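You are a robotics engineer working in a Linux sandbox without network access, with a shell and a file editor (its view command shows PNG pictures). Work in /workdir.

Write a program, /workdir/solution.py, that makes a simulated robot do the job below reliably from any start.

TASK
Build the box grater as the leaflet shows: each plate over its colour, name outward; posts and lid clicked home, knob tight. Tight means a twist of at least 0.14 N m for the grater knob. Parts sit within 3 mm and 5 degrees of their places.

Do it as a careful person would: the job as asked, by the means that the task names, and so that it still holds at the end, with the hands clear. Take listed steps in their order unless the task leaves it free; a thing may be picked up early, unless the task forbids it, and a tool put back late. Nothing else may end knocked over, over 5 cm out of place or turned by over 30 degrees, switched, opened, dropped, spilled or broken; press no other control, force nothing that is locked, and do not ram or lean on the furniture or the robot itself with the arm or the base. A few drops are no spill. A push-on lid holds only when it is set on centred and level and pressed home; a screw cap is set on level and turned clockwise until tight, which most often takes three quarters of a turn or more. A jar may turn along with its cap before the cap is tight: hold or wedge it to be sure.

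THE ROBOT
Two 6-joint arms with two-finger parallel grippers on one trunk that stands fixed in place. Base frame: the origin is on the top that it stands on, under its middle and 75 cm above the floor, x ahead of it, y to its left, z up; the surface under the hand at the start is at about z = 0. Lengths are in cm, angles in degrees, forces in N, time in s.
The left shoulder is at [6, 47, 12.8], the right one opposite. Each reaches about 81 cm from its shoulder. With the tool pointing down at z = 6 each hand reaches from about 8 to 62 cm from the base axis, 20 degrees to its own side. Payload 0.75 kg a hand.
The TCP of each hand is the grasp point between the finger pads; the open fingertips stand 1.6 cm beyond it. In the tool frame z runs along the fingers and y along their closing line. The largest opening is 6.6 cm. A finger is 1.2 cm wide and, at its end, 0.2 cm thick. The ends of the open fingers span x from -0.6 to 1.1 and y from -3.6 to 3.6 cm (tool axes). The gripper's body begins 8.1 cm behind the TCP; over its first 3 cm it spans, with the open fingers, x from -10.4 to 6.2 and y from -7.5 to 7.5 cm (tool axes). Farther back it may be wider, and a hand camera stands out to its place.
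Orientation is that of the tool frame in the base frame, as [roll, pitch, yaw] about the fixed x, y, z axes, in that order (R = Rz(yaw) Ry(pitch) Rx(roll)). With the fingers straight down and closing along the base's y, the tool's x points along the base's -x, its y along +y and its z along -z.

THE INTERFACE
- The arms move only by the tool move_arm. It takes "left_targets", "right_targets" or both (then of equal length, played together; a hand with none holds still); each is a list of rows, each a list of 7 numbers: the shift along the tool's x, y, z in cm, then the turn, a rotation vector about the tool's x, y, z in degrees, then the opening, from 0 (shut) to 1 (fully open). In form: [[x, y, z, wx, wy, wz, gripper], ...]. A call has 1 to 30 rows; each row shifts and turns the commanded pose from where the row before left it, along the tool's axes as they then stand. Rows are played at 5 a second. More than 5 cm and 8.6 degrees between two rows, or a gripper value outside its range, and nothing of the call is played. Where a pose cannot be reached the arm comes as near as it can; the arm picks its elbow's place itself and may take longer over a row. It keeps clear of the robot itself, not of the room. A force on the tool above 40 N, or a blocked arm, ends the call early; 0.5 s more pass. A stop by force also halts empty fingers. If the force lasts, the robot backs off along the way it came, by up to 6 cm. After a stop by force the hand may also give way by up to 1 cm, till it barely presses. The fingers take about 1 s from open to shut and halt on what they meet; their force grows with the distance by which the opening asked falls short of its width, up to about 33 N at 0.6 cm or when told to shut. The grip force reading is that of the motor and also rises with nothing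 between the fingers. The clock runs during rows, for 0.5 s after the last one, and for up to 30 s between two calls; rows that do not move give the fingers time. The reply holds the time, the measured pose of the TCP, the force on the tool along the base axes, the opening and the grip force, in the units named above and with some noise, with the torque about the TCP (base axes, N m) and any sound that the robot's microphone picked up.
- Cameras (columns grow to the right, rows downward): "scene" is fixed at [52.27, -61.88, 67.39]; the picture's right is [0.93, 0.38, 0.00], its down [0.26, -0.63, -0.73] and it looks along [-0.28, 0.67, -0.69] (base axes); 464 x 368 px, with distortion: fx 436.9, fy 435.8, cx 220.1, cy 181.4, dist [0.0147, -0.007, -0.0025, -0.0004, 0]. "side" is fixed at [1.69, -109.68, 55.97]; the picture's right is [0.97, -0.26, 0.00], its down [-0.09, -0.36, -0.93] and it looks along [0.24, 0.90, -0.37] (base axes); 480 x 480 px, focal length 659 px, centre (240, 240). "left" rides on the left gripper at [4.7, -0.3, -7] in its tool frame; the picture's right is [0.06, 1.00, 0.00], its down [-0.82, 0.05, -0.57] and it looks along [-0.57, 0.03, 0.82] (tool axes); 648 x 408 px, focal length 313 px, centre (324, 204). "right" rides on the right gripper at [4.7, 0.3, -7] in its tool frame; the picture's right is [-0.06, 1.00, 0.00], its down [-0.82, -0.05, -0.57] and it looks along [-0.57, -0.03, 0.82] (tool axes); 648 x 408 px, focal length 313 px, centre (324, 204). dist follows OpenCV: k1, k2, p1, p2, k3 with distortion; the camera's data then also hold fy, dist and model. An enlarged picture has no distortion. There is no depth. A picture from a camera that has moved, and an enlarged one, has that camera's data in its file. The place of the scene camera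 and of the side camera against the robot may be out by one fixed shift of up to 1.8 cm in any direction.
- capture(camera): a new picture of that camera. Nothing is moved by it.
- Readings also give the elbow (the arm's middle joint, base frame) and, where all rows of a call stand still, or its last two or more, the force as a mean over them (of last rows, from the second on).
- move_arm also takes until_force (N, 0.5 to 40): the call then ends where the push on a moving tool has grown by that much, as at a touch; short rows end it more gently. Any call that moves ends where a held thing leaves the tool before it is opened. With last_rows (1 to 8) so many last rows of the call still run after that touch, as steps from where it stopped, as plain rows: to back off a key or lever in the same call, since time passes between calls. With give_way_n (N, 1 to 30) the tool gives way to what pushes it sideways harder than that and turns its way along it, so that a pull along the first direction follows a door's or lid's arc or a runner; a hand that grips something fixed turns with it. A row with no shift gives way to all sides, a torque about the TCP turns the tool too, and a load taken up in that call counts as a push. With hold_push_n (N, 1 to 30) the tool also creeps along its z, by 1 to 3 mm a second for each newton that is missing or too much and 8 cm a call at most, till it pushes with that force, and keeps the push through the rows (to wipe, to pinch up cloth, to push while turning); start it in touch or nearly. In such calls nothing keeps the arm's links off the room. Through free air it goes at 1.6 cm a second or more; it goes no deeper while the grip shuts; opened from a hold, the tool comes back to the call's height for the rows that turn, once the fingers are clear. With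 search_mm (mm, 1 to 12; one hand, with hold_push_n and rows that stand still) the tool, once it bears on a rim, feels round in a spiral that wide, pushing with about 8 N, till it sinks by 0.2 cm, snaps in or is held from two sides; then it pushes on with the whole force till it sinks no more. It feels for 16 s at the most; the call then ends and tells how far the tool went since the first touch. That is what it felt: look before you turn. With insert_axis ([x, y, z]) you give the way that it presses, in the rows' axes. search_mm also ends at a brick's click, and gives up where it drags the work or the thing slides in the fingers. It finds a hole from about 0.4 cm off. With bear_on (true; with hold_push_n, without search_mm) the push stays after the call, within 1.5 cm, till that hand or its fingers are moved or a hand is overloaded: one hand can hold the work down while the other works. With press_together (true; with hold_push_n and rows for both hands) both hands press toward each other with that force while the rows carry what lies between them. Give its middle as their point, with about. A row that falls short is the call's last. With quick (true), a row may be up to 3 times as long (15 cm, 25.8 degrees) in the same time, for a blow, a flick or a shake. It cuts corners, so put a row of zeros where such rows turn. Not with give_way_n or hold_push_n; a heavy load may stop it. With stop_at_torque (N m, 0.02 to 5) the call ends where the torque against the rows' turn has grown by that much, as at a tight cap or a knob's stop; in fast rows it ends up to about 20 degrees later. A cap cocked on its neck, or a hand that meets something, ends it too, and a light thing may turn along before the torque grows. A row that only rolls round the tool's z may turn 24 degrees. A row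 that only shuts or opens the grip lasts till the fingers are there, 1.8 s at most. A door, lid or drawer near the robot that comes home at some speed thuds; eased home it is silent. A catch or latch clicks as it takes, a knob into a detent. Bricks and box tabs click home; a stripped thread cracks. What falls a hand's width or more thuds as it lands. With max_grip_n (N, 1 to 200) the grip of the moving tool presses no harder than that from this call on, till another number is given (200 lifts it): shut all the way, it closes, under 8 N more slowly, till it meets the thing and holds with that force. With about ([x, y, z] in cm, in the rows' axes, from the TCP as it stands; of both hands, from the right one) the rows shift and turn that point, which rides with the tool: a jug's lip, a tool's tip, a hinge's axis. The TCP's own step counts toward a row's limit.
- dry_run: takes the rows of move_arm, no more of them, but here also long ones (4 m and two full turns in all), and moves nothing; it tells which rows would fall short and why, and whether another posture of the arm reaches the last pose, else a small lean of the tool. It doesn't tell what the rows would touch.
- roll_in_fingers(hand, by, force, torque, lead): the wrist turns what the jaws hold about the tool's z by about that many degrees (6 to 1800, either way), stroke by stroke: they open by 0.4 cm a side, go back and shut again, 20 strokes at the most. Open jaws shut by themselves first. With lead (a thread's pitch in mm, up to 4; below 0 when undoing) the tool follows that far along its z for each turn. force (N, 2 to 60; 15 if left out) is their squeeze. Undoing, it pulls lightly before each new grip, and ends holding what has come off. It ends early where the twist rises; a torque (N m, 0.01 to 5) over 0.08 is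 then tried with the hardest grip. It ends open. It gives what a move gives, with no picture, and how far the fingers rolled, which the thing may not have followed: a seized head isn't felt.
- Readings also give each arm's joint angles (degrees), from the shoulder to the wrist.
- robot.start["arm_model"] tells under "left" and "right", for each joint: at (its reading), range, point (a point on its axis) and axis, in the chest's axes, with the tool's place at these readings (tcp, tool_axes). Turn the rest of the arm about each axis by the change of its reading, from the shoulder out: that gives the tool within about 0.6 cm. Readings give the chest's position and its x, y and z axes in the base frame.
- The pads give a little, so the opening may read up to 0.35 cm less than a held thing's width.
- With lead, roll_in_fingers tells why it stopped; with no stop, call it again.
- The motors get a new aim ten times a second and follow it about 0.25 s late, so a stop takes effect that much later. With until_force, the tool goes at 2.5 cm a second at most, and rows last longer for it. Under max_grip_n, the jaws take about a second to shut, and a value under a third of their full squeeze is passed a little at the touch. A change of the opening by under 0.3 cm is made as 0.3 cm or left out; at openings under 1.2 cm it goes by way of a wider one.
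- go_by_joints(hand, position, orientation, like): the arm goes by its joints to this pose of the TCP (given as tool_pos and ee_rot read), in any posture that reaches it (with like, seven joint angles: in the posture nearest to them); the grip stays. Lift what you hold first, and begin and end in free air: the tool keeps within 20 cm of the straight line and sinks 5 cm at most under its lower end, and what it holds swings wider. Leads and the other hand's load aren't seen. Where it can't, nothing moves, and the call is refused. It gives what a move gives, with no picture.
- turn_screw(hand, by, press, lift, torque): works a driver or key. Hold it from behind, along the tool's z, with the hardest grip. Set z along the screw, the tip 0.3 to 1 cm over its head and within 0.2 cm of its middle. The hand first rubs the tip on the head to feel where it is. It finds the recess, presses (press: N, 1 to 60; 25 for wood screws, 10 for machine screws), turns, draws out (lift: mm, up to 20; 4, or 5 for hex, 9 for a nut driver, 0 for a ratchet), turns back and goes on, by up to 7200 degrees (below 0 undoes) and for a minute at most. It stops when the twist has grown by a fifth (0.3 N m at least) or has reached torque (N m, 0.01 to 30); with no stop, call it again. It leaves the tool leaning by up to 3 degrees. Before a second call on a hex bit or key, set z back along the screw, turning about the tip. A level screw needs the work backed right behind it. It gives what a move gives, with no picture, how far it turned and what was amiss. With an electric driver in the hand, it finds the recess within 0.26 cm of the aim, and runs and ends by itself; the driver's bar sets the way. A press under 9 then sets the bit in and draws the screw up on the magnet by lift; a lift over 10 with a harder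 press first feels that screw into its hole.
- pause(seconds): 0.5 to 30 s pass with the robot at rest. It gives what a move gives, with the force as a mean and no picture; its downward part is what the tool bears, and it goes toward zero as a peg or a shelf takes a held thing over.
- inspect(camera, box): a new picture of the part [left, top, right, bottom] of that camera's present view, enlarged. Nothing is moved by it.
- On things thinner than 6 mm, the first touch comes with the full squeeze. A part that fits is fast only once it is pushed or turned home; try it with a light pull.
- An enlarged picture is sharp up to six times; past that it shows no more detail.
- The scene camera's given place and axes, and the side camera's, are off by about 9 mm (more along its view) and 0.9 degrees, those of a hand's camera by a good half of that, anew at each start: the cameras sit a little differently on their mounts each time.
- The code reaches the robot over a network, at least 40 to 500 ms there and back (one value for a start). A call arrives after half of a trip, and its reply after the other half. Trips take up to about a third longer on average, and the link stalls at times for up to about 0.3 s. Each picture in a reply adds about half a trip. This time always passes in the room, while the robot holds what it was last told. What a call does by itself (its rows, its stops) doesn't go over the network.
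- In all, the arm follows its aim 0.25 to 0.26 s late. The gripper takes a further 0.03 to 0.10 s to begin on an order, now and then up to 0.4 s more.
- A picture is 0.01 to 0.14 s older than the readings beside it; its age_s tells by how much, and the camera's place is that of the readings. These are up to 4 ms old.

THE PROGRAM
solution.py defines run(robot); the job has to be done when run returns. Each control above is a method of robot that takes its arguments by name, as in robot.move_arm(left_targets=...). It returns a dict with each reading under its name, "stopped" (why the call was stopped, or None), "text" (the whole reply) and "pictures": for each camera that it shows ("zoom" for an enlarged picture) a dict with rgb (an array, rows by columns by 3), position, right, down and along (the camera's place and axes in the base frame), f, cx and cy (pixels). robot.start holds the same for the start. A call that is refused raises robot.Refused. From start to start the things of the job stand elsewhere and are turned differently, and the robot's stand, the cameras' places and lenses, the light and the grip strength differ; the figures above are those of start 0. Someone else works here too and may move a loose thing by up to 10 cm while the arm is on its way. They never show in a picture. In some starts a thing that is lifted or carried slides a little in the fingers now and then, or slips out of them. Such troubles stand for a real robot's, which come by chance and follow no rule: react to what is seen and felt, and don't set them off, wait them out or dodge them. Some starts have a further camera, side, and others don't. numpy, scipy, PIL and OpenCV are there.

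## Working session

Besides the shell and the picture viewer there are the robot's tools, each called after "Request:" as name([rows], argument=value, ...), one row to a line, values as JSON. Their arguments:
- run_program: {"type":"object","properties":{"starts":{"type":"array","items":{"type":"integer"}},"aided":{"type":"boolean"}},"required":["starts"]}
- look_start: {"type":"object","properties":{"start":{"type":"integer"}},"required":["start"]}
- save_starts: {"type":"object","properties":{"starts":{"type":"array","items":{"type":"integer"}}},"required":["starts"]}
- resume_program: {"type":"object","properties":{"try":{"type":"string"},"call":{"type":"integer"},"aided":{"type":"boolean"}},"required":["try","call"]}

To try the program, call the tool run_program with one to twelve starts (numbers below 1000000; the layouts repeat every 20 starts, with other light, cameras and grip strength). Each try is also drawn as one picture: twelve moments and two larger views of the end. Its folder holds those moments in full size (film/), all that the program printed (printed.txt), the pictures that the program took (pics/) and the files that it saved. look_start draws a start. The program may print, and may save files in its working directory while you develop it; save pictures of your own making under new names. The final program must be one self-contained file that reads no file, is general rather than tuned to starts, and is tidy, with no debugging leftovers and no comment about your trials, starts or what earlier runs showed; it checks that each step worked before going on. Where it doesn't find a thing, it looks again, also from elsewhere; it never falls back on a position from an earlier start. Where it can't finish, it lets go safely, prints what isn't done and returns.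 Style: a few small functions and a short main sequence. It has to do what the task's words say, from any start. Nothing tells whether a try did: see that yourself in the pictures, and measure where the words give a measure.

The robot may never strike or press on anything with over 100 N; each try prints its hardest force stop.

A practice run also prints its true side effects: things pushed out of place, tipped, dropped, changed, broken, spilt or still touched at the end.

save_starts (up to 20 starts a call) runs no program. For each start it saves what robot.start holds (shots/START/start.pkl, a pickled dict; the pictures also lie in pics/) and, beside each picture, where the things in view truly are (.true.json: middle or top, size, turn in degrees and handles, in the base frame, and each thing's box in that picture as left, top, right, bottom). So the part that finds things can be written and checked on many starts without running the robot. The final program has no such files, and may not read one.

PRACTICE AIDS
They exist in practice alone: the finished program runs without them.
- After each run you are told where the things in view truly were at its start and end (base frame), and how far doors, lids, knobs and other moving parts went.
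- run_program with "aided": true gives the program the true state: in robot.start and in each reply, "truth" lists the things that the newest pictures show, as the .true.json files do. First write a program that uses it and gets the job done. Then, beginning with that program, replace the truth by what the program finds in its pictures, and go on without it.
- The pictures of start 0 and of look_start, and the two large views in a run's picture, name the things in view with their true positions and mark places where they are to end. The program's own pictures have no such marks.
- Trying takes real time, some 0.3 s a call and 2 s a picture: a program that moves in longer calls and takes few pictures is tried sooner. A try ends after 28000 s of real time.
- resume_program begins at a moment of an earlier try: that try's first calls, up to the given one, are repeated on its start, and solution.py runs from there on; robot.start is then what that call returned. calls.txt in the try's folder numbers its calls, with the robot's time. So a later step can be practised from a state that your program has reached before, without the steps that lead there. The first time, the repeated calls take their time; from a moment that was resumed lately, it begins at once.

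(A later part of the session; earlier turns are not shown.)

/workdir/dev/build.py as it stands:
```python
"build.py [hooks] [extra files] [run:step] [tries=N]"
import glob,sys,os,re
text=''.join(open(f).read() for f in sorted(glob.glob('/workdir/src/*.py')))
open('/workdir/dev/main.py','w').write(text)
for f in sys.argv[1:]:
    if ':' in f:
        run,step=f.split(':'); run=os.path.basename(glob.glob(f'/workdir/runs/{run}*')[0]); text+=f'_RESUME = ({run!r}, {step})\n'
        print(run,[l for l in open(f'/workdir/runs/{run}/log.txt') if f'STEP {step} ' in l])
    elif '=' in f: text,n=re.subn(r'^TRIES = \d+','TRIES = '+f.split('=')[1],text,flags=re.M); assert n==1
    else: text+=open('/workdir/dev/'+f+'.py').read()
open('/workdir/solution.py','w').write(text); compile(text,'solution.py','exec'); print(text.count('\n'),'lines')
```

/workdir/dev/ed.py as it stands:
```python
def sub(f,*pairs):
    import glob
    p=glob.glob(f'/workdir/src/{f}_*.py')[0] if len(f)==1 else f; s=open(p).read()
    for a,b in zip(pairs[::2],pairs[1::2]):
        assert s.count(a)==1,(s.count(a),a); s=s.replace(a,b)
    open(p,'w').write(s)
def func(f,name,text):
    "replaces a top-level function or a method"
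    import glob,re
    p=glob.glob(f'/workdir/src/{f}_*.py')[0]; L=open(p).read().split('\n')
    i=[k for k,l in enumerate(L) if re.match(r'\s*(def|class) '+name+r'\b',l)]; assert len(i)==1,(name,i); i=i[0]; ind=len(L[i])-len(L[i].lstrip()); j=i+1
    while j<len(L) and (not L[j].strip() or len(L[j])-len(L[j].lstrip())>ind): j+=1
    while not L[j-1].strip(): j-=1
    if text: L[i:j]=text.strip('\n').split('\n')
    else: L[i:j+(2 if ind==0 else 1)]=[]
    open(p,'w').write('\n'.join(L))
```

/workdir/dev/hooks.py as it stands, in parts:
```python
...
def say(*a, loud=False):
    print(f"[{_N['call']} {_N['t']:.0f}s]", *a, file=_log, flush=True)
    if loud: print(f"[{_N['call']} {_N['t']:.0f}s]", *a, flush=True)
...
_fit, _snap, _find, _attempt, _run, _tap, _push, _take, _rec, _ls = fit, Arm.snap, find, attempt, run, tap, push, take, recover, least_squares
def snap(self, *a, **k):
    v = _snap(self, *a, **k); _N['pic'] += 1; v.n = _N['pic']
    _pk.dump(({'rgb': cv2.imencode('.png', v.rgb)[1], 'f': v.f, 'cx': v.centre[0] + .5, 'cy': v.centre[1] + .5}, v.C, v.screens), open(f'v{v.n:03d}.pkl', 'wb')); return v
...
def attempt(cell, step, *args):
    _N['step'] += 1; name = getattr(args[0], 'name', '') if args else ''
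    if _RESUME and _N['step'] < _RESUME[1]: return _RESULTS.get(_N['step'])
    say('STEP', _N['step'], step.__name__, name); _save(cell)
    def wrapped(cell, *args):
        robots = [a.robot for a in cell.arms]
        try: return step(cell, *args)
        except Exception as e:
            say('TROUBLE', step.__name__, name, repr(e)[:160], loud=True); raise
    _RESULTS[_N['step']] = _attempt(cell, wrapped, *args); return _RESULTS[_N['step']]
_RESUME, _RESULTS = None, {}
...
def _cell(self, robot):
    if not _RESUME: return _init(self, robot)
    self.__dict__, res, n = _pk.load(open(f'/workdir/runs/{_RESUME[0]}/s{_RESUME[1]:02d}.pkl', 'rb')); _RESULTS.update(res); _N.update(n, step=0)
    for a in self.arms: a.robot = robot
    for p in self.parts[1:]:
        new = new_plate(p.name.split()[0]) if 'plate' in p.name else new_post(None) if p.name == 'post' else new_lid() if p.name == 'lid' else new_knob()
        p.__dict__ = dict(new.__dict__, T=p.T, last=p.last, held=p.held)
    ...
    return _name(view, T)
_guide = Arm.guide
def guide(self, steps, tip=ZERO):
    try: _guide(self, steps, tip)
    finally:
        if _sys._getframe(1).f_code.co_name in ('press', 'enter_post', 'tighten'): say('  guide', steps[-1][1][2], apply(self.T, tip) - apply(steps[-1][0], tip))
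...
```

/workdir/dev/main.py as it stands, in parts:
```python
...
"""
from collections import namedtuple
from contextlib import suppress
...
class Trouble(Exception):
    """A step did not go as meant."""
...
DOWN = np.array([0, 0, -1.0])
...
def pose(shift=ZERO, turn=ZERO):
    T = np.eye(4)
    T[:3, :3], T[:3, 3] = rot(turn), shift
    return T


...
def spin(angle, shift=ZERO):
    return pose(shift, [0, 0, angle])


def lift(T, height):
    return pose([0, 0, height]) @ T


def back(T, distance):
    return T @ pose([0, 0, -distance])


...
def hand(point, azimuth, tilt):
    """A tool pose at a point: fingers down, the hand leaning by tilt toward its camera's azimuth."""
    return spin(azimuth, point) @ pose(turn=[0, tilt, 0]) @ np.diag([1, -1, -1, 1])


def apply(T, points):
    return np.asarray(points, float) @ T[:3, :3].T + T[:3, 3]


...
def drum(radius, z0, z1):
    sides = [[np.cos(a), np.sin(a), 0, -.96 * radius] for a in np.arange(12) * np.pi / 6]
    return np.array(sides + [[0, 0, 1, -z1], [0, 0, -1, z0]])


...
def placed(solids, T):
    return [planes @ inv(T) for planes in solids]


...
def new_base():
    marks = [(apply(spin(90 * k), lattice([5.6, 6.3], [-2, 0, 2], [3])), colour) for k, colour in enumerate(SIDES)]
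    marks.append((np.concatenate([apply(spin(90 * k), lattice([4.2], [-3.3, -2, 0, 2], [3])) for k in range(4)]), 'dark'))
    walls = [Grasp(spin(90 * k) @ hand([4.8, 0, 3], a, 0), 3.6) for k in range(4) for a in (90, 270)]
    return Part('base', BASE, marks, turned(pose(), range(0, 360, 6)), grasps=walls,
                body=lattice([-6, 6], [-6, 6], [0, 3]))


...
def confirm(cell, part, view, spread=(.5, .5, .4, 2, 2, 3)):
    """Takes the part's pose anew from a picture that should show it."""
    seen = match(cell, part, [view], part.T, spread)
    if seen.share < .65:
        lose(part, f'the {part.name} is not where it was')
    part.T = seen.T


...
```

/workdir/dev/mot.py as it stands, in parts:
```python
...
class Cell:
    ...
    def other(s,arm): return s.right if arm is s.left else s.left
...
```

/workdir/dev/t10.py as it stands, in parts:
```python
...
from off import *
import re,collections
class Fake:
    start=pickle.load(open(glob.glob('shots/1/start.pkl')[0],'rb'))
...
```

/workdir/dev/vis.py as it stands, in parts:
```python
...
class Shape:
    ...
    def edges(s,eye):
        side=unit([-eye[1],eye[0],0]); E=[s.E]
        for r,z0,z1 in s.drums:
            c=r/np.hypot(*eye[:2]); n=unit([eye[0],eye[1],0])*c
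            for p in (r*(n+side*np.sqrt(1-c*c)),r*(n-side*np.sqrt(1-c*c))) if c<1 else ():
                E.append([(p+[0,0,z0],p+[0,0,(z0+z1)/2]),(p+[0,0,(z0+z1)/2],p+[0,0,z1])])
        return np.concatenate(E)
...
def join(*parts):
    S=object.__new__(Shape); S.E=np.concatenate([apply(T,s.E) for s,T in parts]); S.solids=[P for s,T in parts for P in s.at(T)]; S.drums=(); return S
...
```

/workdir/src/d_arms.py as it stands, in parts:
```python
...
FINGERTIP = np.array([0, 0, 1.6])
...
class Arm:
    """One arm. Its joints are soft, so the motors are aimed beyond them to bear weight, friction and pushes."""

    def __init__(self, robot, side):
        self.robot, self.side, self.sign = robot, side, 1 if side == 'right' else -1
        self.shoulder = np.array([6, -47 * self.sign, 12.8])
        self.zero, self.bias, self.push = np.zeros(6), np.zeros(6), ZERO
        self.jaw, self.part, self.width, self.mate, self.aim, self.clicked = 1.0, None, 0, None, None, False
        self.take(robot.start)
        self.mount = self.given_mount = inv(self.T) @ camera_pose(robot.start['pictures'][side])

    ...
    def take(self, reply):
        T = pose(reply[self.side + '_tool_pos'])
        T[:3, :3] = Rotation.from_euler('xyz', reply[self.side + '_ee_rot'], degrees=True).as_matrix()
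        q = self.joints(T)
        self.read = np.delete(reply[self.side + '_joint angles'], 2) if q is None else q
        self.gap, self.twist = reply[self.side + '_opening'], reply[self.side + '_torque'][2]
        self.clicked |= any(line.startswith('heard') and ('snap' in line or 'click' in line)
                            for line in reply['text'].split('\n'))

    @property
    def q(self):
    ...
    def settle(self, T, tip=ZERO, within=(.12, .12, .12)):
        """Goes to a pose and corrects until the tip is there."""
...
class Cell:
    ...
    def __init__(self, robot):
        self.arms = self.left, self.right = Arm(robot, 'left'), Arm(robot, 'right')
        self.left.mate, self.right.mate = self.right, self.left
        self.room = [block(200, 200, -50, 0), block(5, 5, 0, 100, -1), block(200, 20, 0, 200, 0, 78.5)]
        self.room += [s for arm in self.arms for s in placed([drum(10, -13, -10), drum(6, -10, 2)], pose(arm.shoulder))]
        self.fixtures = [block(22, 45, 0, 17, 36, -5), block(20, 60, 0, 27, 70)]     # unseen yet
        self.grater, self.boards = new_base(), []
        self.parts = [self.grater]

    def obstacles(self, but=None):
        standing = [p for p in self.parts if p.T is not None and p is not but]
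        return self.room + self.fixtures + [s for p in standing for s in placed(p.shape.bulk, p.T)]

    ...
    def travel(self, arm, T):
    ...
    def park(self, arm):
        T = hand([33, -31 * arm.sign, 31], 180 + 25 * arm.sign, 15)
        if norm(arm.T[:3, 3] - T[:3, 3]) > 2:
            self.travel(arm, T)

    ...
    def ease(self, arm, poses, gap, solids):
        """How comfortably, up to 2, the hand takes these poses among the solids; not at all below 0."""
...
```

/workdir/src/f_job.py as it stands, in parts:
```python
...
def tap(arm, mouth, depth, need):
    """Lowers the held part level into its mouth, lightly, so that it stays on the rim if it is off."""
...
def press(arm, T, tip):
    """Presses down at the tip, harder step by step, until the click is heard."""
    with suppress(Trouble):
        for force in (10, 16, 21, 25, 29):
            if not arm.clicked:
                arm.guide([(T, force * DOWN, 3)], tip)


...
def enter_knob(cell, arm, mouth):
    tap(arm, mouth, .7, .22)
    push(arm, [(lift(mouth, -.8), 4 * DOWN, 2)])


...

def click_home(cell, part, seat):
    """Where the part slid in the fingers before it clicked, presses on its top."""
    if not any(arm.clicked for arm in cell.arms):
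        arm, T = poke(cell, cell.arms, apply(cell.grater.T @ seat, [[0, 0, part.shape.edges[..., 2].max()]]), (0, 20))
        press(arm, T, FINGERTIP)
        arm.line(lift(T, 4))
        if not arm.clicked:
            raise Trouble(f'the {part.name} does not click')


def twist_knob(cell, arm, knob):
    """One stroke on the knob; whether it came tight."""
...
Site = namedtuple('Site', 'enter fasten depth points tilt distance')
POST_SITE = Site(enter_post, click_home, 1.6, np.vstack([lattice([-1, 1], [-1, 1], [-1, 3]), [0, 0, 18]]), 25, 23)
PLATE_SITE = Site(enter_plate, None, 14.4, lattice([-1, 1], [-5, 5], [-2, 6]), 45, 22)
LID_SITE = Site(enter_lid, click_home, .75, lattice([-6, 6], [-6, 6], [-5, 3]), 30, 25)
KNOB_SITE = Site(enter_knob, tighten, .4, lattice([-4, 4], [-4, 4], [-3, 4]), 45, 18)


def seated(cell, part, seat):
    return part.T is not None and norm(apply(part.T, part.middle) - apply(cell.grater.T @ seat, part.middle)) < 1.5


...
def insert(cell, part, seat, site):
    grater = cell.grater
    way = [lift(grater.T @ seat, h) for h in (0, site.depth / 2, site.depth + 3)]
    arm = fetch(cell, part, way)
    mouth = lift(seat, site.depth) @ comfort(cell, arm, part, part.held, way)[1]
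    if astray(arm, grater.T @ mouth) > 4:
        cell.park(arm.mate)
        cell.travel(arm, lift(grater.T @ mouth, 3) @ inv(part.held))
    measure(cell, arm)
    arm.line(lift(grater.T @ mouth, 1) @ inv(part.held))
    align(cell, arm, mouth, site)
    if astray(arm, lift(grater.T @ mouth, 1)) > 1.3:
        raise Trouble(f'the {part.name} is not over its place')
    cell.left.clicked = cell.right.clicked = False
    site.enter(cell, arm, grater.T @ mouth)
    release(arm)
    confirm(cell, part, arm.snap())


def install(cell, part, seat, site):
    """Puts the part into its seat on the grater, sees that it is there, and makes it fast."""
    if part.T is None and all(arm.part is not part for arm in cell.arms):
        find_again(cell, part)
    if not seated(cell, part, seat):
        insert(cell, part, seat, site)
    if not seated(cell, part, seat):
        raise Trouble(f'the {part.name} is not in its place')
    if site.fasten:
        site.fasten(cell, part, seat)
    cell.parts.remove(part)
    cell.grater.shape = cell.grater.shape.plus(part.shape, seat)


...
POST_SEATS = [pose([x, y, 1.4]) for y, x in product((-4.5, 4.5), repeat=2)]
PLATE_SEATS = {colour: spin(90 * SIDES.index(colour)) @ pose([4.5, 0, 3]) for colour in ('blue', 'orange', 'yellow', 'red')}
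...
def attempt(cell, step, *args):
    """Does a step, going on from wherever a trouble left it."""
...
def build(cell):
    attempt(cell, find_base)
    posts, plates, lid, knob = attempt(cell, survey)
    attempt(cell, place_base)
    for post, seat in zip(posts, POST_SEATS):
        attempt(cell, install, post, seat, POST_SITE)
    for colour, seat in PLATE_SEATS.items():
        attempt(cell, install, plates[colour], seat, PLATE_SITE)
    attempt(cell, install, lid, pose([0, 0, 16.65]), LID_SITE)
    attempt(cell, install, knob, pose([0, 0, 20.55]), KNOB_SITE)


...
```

```bash
cd /workdir; dev/lg 048 345 450 150 | grep -v "roll -1"
```

```text
[346 694s] push [ 0.16 -0.12 0.38 -0.4 -0.42 0.02] 0.0 z 20.63
[347 695s] push [ 0.15 -0.1 0.47 -0.49 -0.59 0.12] -4.0 z 20.62
[351 700s] fit confirm knob [79] [-0.49 0.31 -0.05 0.5 0.56 -0. ] 0.98 49 at [27.54 -8.28 20.56]
[355 713s] guide -18.0 [ 0.06 -0.24 0.76]
[358 719s] fit confirm knob [80] [ 0.4 -0.25 0.14 0.04 0.08 0. ] 0.93 42 at [27.55 -7.81 20.7 ]
[364 733s] roll 168 0.09 [27.46 -7.72 23.49]
[368 739s] fit confirm knob [81] [ 0.03 -0.01 -0.23 -0.08 0.03 -0. ] 0.88 41 at [27.54 -7.78 20.47]
[372 750s] roll 167 0.07 [27.47 -7.72 23.35]
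[376 756s] fit confirm knob [82] [-0.01 -0.01 -0.12 -0.02 0.07 -0. ] 0.9 41 at [27.55 -7.78 20.34]
[381 769s] roll 167 0.11 [27.47 -7.7 23.23]
[385 776s] fit confirm knob [83] [ 0.03 0.04 -0.09 -0.02 0.02 -0. ] 0.88 41 at [27.5 -7.78 20.25]
[389 787s] roll 167 0.11 [27.52 -7.6 23.08]
[393 793s] fit confirm knob [84] [-0.03 -0.07 -0.12 0.01 0.06 0. ] 0.9 41 at [27.58 -7.76 20.13]
[399 807s] ! ['heard: pop']
[399 807s] roll 167 0.09 [27.5 -7.62 22.93]
[401 810s] ! ['heard: snap']
[403 814s] fit confirm knob [85] [-0. -0.01 -0.1 0.05 0.04 0. ] 0.95 41 at [27.58 -7.76 20.03]
[408 826s] roll 167 0.11 [27.48 -7.68 22.88]
[412 833s] fit confirm knob [86] [ 0.01 0.04 -0.15 0.03 0.01 -0. ] 0.93 41 at [27.55 -7.77 19.88]
[418 844s] ! ['heard: pop', 'stopped in row 14 (right hand): the torque grew by the amount asked; the commanded pose is now the measured one']
[418 844s] roll -20 -0.35 [27.46 -7.86 22.83]
[427 854s] fit confirm knob [87] [ 0.03 0.08 0.17 -0.07 0.06 -0. ] 0.98 42 at [27.46 -7.78 20.06]
[429 864s] END real 286 cpu 4
```

```bash
cd /workdir; grep -h "heard" runs/04*/log.txt | sed 's/.*heard/heard/' | cut -c1-30 | sort | uniq -c; dev/lg 048 390 430 150; cat runs/048_start2/calls.txt | sed -n '78,86p'
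```

```text
      1 heard: pop', 'stopped in row 1
      1 heard: pop']
      5 heard: snap', 'hardest press o
      1 heard: snap', 'stops so far: 1
     25 heard: snap']
      6 heard: snap'] None
[392 793s] roll -167 -0.09 [27.49 -7.63 23.08]
[393 793s] fit confirm knob [84] [-0.03 -0.07 -0.12 0.01 0.06 0. ] 0.9 41 at [27.58 -7.76 20.13]
[399 807s] ! ['heard: pop']
[399 807s] roll 167 0.09 [27.5 -7.62 22.93]
[401 810s] ! ['heard: snap']
[402 814s] roll -167 -0.04 [27.51 -7.67 22.96]
[403 814s] fit confirm knob [85] [-0. -0.01 -0.1 0.05 0.04 0. ] 0.95 41 at [27.58 -7.76 20.03]
[408 826s] roll 167 0.11 [27.48 -7.68 22.88]
[411 833s] roll -167 -0.07 [27.51 -7.69 22.87]
[412 833s] fit confirm knob [86] [ 0.01 0.04 -0.15 0.03 0.01 -0. ] 0.93 41 at [27.55 -7.77 19.88]
[418 844s] ! ['heard: pop', 'stopped in row 14 (right hand): the torque grew by the amount asked; the commanded pose is now the measured one']
[418 844s] roll -20 -0.35 [27.46 -7.86 22.83]
[421 847s] roll -17 0.53 [27.42 -7.9 22.9 ]
[422 848s] roll -14 0.51 [27.31 -7.78 22.89]
[427 854s] fit confirm knob [87] [ 0.03 0.08 0.17 -0.07 0.06 -0. ] 0.98 42 at [27.46 -7.78 20.06]
[429 864s] END real 286 cpu 4
78 143.1 s go_by_joints
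79 145.1 s move_arm
80 151.1 s move_arm
81 151.2 s capture
82 153.1 s move_arm
83 154.7 s move_arm
84 156.1 s move_arm
85 157.5 s move_arm
86 158.8 s move_arm
```

View /workdir/runs/048_start2/film.png

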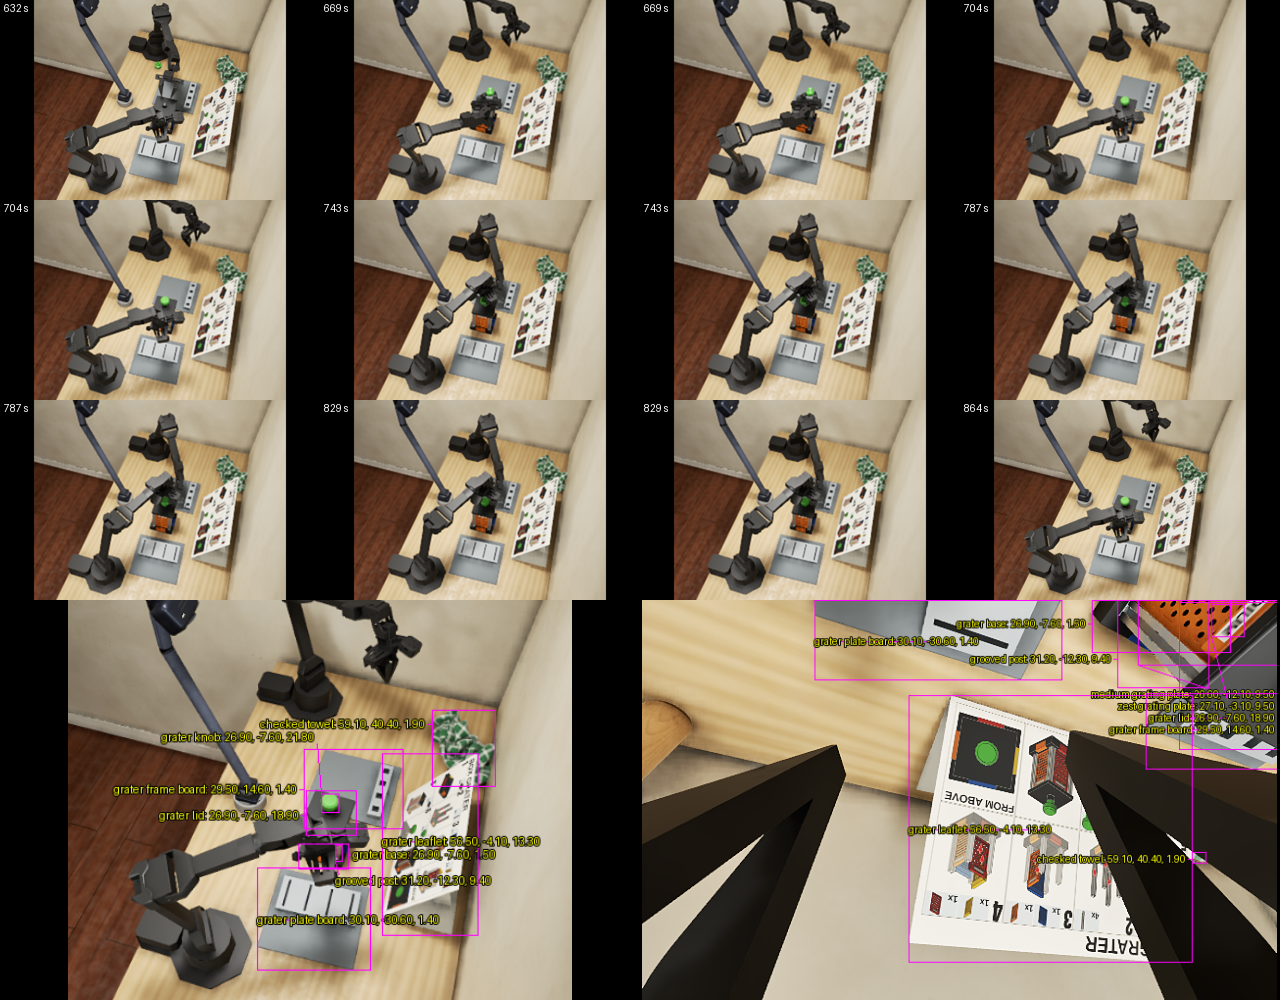

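```bash
cd /workdir; python3 - <<'E'
import sys; sys.path.insert(0,'dev')
from ed import *
sub('d',"def __init__(self, robot, side):\n        self.robot, self.side, self.sign = robot, side, 1 if side == 'right' else -1",
"def __init__(self, robot, side, sounds):\n        self.robot, self.side, self.sign, self.sounds = robot, side, 1 if side == 'right' else -1, sounds",
"self.jaw, self.part, self.width, self.mate, self.aim, self.clicked = 1.0, None, 0, None, None, False","self.jaw, self.part, self.width, self.mate, self.aim = 1.0, None, 0, None, None",
"""        self.clicked |= any(line.startswith('heard') and ('snap' in line or 'click' in line)
                            for line in reply['text'].split('\\n'))
""","""        self.sounds.update(re.findall('snap|pop', ' '.join(re.findall('^heard.*', reply['text'], re.M))))
""",
"        self.arms = self.left, self.right = Arm(robot, 'left'), Arm(robot, 'right')","        self.sounds = set()\n        self.arms = self.left, self.right = Arm(robot, 'left', self.sounds), Arm(robot, 'right', self.sounds)",
"self.grater, self.boards = new_base(), []","self.grater, self.boards, self.tops = new_base(), [], []")
sub('a',"from collections","import re\nfrom collections")
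sub('f',"            if not arm.clicked:\n                arm.guide(","            if 'snap' not in arm.sounds:\n                arm.guide(",
"    cell.left.clicked = cell.right.clicked = False\n","    cell.sounds.discard('snap')\n",
"""    if site.fasten:
        site.fasten(cell, part, seat)
    cell.parts.remove(part)
""","""    top = apply(seat, [0, 0, part.shape.edges[..., 2].max()])
    if site.fasten:
        site.fasten(cell, part, top)
        cell.tops = [other for other in cell.tops if other[2] > top[2] - 1] + [top]
    cell.parts.remove(part)
""",
"def seated(cell","""def press_again(cell):
    \"\"\"Where a catch was heard to pop open, presses on all that stands out on top of the grater.\"\"\"
    for top in cell.tops if 'pop' in cell.sounds else ():
        press_on(cell, top)
    cell.sounds.discard('pop')


def seated(cell""")
func('f','poke','''
def poke(cell, arms, points, tilts, shun=()):
    """Brings shut fingers just over the handiest of these points on the grater; returns the arm and its pose there."""
    solids = cell.obstacles() + placed(shun, cell.grater.T)
    poses = [(arm, hand(point, azimuth, tilt) @ pose(-FINGERTIP))
             for tilt, arm, point, azimuth in product(tilts, arms, apply(cell.grater.T, points), range(0, 360, 20))]
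    arm, T = max(poses, key=lambda p: cell.ease(p[0], [lift(p[1], 1), lift(p[1], 3)], .1, solids))
    cell.park(arm.mate)
    arm.jaw = 0.0
    cell.travel(arm, lift(T, 3))
    arm.settle(lift(T, 1.2), within=.2)
    return arm, T


def press_on(cell, top):
    arm, T = poke(cell, cell.arms, [top], (0, 20))
    cell.sounds.discard('snap')
    press(arm, T, FINGERTIP)
    arm.line(lift(T, 4))
''')
func('f','click_home','''
def click_home(cell, part, top):
    """Where the part slid in the fingers before it clicked, presses on its top."""
    if 'snap' not in cell.sounds:
        press_on(cell, top)
    if 'snap' not in cell.sounds:
        raise Trouble(f'the {part.name} does not click')
''')
func('f','tighten','''
def tighten(cell, knob, top):
    """The left hand holds the lid down, clear of the right one, which screws the knob on."""
    arm, spots = cell.right, [apply(spin(a), [4.5, 0, 17.95]) for a in range(0, 360, 90)]
    holder, T = poke(cell, [cell.left], spots, (70, -70, 62, -62), [drum(4, 22.5, 31), drum(7, 27, 31), drum(12, 31, 60)])
    holder.guide([(T, 4 * DOWN, 3), (T, 16 * DOWN, 4)], FINGERTIP)
    arm.jaw = 1.0
    cell.travel(arm, hand(knob.T[:3, 3] + [0, 0, 7], 235, 0))
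    tight = any(twist_knob(cell, arm, knob) for _ in range(10))
    arm.line(lift(arm.T, 4))
    holder.line(lift(back(T, 2), 2))
    confirm(cell, knob, arm.snap(), [.3, .3, .1, .3, .3, .01])
    if not tight or knob.T[2, 3] + 3.8 > top[2] + .35:
        raise Trouble('the knob does not come tight')
''')
sub('f',"KNOB_SITE = Site(enter_knob, tighten, .4,","KNOB_SITE = Site(enter_knob, tighten, 1.15,",
"    tap(arm, mouth, .7, .22)\n","    tap(arm, mouth, .7, .22)\n",
"""    for post, seat in zip(posts, POST_SEATS):
        attempt(cell, install, post, seat, POST_SITE)
    for colour, seat in PLATE_SEATS.items():
        attempt(cell, install, plates[colour], seat, PLATE_SITE)
    attempt(cell, install, lid, pose([0, 0, 16.65]), LID_SITE)
    attempt(cell, install, knob, pose([0, 0, 20.55]), KNOB_SITE)
""","""    steps = ([(post, seat, POST_SITE) for post, seat in zip(posts, POST_SEATS)]
             + [(plates[colour], seat, PLATE_SITE) for colour, seat in PLATE_SEATS.items()]
             + [(lid, pose([0, 0, 16.65]), LID_SITE), (knob, pose([0, 0, 19.8]), KNOB_SITE)])
    for step in steps:
        attempt(cell, install, *step)
        attempt(cell, press_again)
""")
sub('dev/hooks.py',"    _N['step'] += 1; name =","    if step is press_again:\n        if _RESUME and _N['step'] < _RESUME[1]: return\n        return _attempt(cell, step)\n    _N['step'] += 1; name =",
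"    for a in self.arms: a.robot = robot\n    for p","    self.__dict__.setdefault('sounds', set()); self.__dict__.setdefault('tops', [])\n    for a in self.arms: a.robot = robot; a.sounds = self.sounds\n    for p",
"_guide = Arm.guide","""_poke = poke
def poke(*a):
    arm, T = _poke(*a); say('  poke', arm.side, T[:3, 3], 'z', T[:3, 2], 'x', T[:3, 0], arm.q); return arm, T
_guide = Arm.guide""")
E
grep -n "def seated" -A3 src/f_job.py; python3 dev/build.py hooks 041_start2:13 tries=3
```

```text
290:def seated(cell, part, seat):
291-    return part.T is not None and norm(apply(part.T, part.middle) - apply(cell.grater.T @ seat, part.middle)) < 1.5
292-
293-
041_start2 ['[319 632s] STEP 13 install knob\n']
1393 lines
```

Request:
resume_program(try="041_start2", call=319)

```text
start 2: the program ran to its end; ended at 877 s after 117 calls; force stops 0; side effects: none; picture: runs/049_start2/film.png
truly, at the start (base frame, cm): grater base middle [26.0, -7.0, 1.5], turned -90.0 degrees; coarse grating plate middle [32.6, -26.5, 7.3], turned -87.0 degrees; medium grating plate middle [20.6, -27.2, 7.3], turned -87.0 degrees; fine grating plate middle [38.5, -26.2, 7.3], turned -87.0 degrees; zest grating plate middle [26.6, -26.8, 7.3], turned -87.0 degrees; grooved post middle [38.0, 22.1, 8.8], turned -90.0 degrees; grooved post middle [38.0, 17.1, 8.8], turned -90.0 degrees; grooved post middle [38.0, 12.1, 8.8], turned -90.0 degrees; grooved post middle [38.0, 7.1, 8.8], turned -90.0 degrees; grater lid middle [24.5, 10.6, 3.0], turned -90.0 degrees; grater knob middle [11.6, 32.8, 1.9], turned -150.0 degrees; grater frame board middle [29.5, 14.6, 1.4], turned -90.0 degrees; grater plate board middle [30.1, -30.6, 1.4], turned -87.0 degrees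; grater leaflet middle [56.5, -4.1, 13.3], turned -89.0 degrees; checked towel middle [59.1, 40.4, 1.9], its own corners [[55.2, 50.6, 0.1], [49.8, 41.1, 0.1], [66.9, 35.1, 1.0], [67.2, 38.5, 0.1]], 22% lying open
truly, at the end (base frame, cm): grater base middle [27.0, -7.7, 1.5], turned -93.0 degrees; coarse grating plate middle [22.4, -7.5, 9.5], turned -93.0 degrees; medium grating plate middle [26.7, -12.2, 9.5], turned -3.0 degrees; grooved post middle [22.3, -11.9, 9.4], turned -93.0 degrees; grooved post middle [31.2, -12.4, 9.4], turned -92.0 degrees; grooved post middle [22.7, -2.9, 9.4], turned -93.0 degrees; grater lid middle [27.0, -7.7, 18.8], turned -3.0 degrees; grater knob middle [27.0, -7.7, 21.7], turned -93.0 degrees; grater plate board middle [30.1, -30.6, 1.4], turned -87.0 degrees; grater frame board middle [29.5, 14.6, 1.4], turned -90.0 degrees; checked towel middle [59.1, 40.4, 1.9], its own corners [[55.2, 50.6, 0.1], [49.8, 41.1, 0.1], [66.9, 35.1, 1.0], [67.2, 38.5, 0.1]], 22% lying open; grater leaflet middle [56.5, -4.1, 13.3], turned -89.0 degrees
The grater is built.
[436 877s] END real 274 cpu 4
```

```bash
cd /workdir; dev/lg 049 345 450 150 | grep -v "roll -16"
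```

```text
[350 700s] push [ 0.11 -0.13 0.4 -0.48 -0.51 -0.19] 0.0 z 20.65
[351 701s] push [ 0.12 -0.13 0.5 -0.58 -0.56 -0.06] -4.0 z 20.65
[355 706s] fit confirm knob [79] [-0.51 0.33 -0.08 0.58 0.65 0. ] 0.98 49 at [27.56 -8.34 20.56]
[358 719s] poke left [27.23 -1.92 18.5 ] z [ 0.16 -0.93 -0.34] x [ 0.06 -0.34 0.94] [ 59.5 6.98 113.82 115.79 21.5 55.35]
[359 721s] guide -16.0 [-0.01 -0.06 0.23]
[362 726s] fit confirm knob [80] [ 0.46 -0.25 0.14 -0.05 0.09 -0. ] 0.98 42 at [27.54 -7.82 20.7 ]
[367 739s] roll 168 0.07 [27.45 -7.79 23.56]
[371 746s] fit confirm knob [81] [ 0.03 -0.02 -0.2 -0.07 0.03 -0. ] 0.9 41 at [27.55 -7.78 20.5 ]
[377 760s] roll 168 0.11 [27.46 -7.76 23.39]
[381 766s] fit confirm knob [82] [-0.01 0.01 -0.13 -0.05 0.02 0. ] 0.98 41 at [27.54 -7.79 20.36]
[385 777s] roll 168 0.08 [27.52 -7.65 23.27]
[389 784s] fit confirm knob [83] [-0.01 -0.09 -0.13 0.01 0.02 -0. ] 0.88 41 at [27.62 -7.76 20.23]
[394 796s] roll 167 0.05 [27.52 -7.8 23.14]
[398 802s] fit confirm knob [84] [-0.01 0.02 -0.11 0.02 0.01 0. ] 0.88 41 at [27.61 -7.78 20.12]
[403 815s] roll 167 0.06 [27.53 -7.74 23.01]
[407 822s] fit confirm knob [85] [ 0.02 -0.03 -0.12 0.02 0.04 -0. ] 0.93 41 at [27.62 -7.75 20.01]
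[411 833s] roll 168 0.08 [27.54 -7.69 22.95]
[415 840s] fit confirm knob [86] [-0.02 0. -0.11 0.03 0.02 -0. ] 0.93 41 at [27.63 -7.77 19.9 ]
[424 855s] ! ['stopped in row 14 (right hand): the torque grew by the amount asked; the commanded pose is now the measured one']
[424 855s] roll -21 -0.29 [27.47 -7.82 22.85]
[427 858s] roll -19 0.38 [27.46 -7.79 22.85]
[429 860s] roll -13 0.69 [27.39 -7.72 22.84]
[434 867s] fit confirm knob [87] [-0. 0.11 0.06 -0.01 -0. 0. ] 1.0 41 at [27.54 -7.82 19.96]
[436 877s] END real 274 cpu 4
```

```bash
cd /workdir; python3 dev/build.py hooks tries=6; df -h /workdir | tail -1; du -sh runs
```

```text
1392 lines
/dev/vda        252G  3.2G   79G   4% /
1.7G	runs
```

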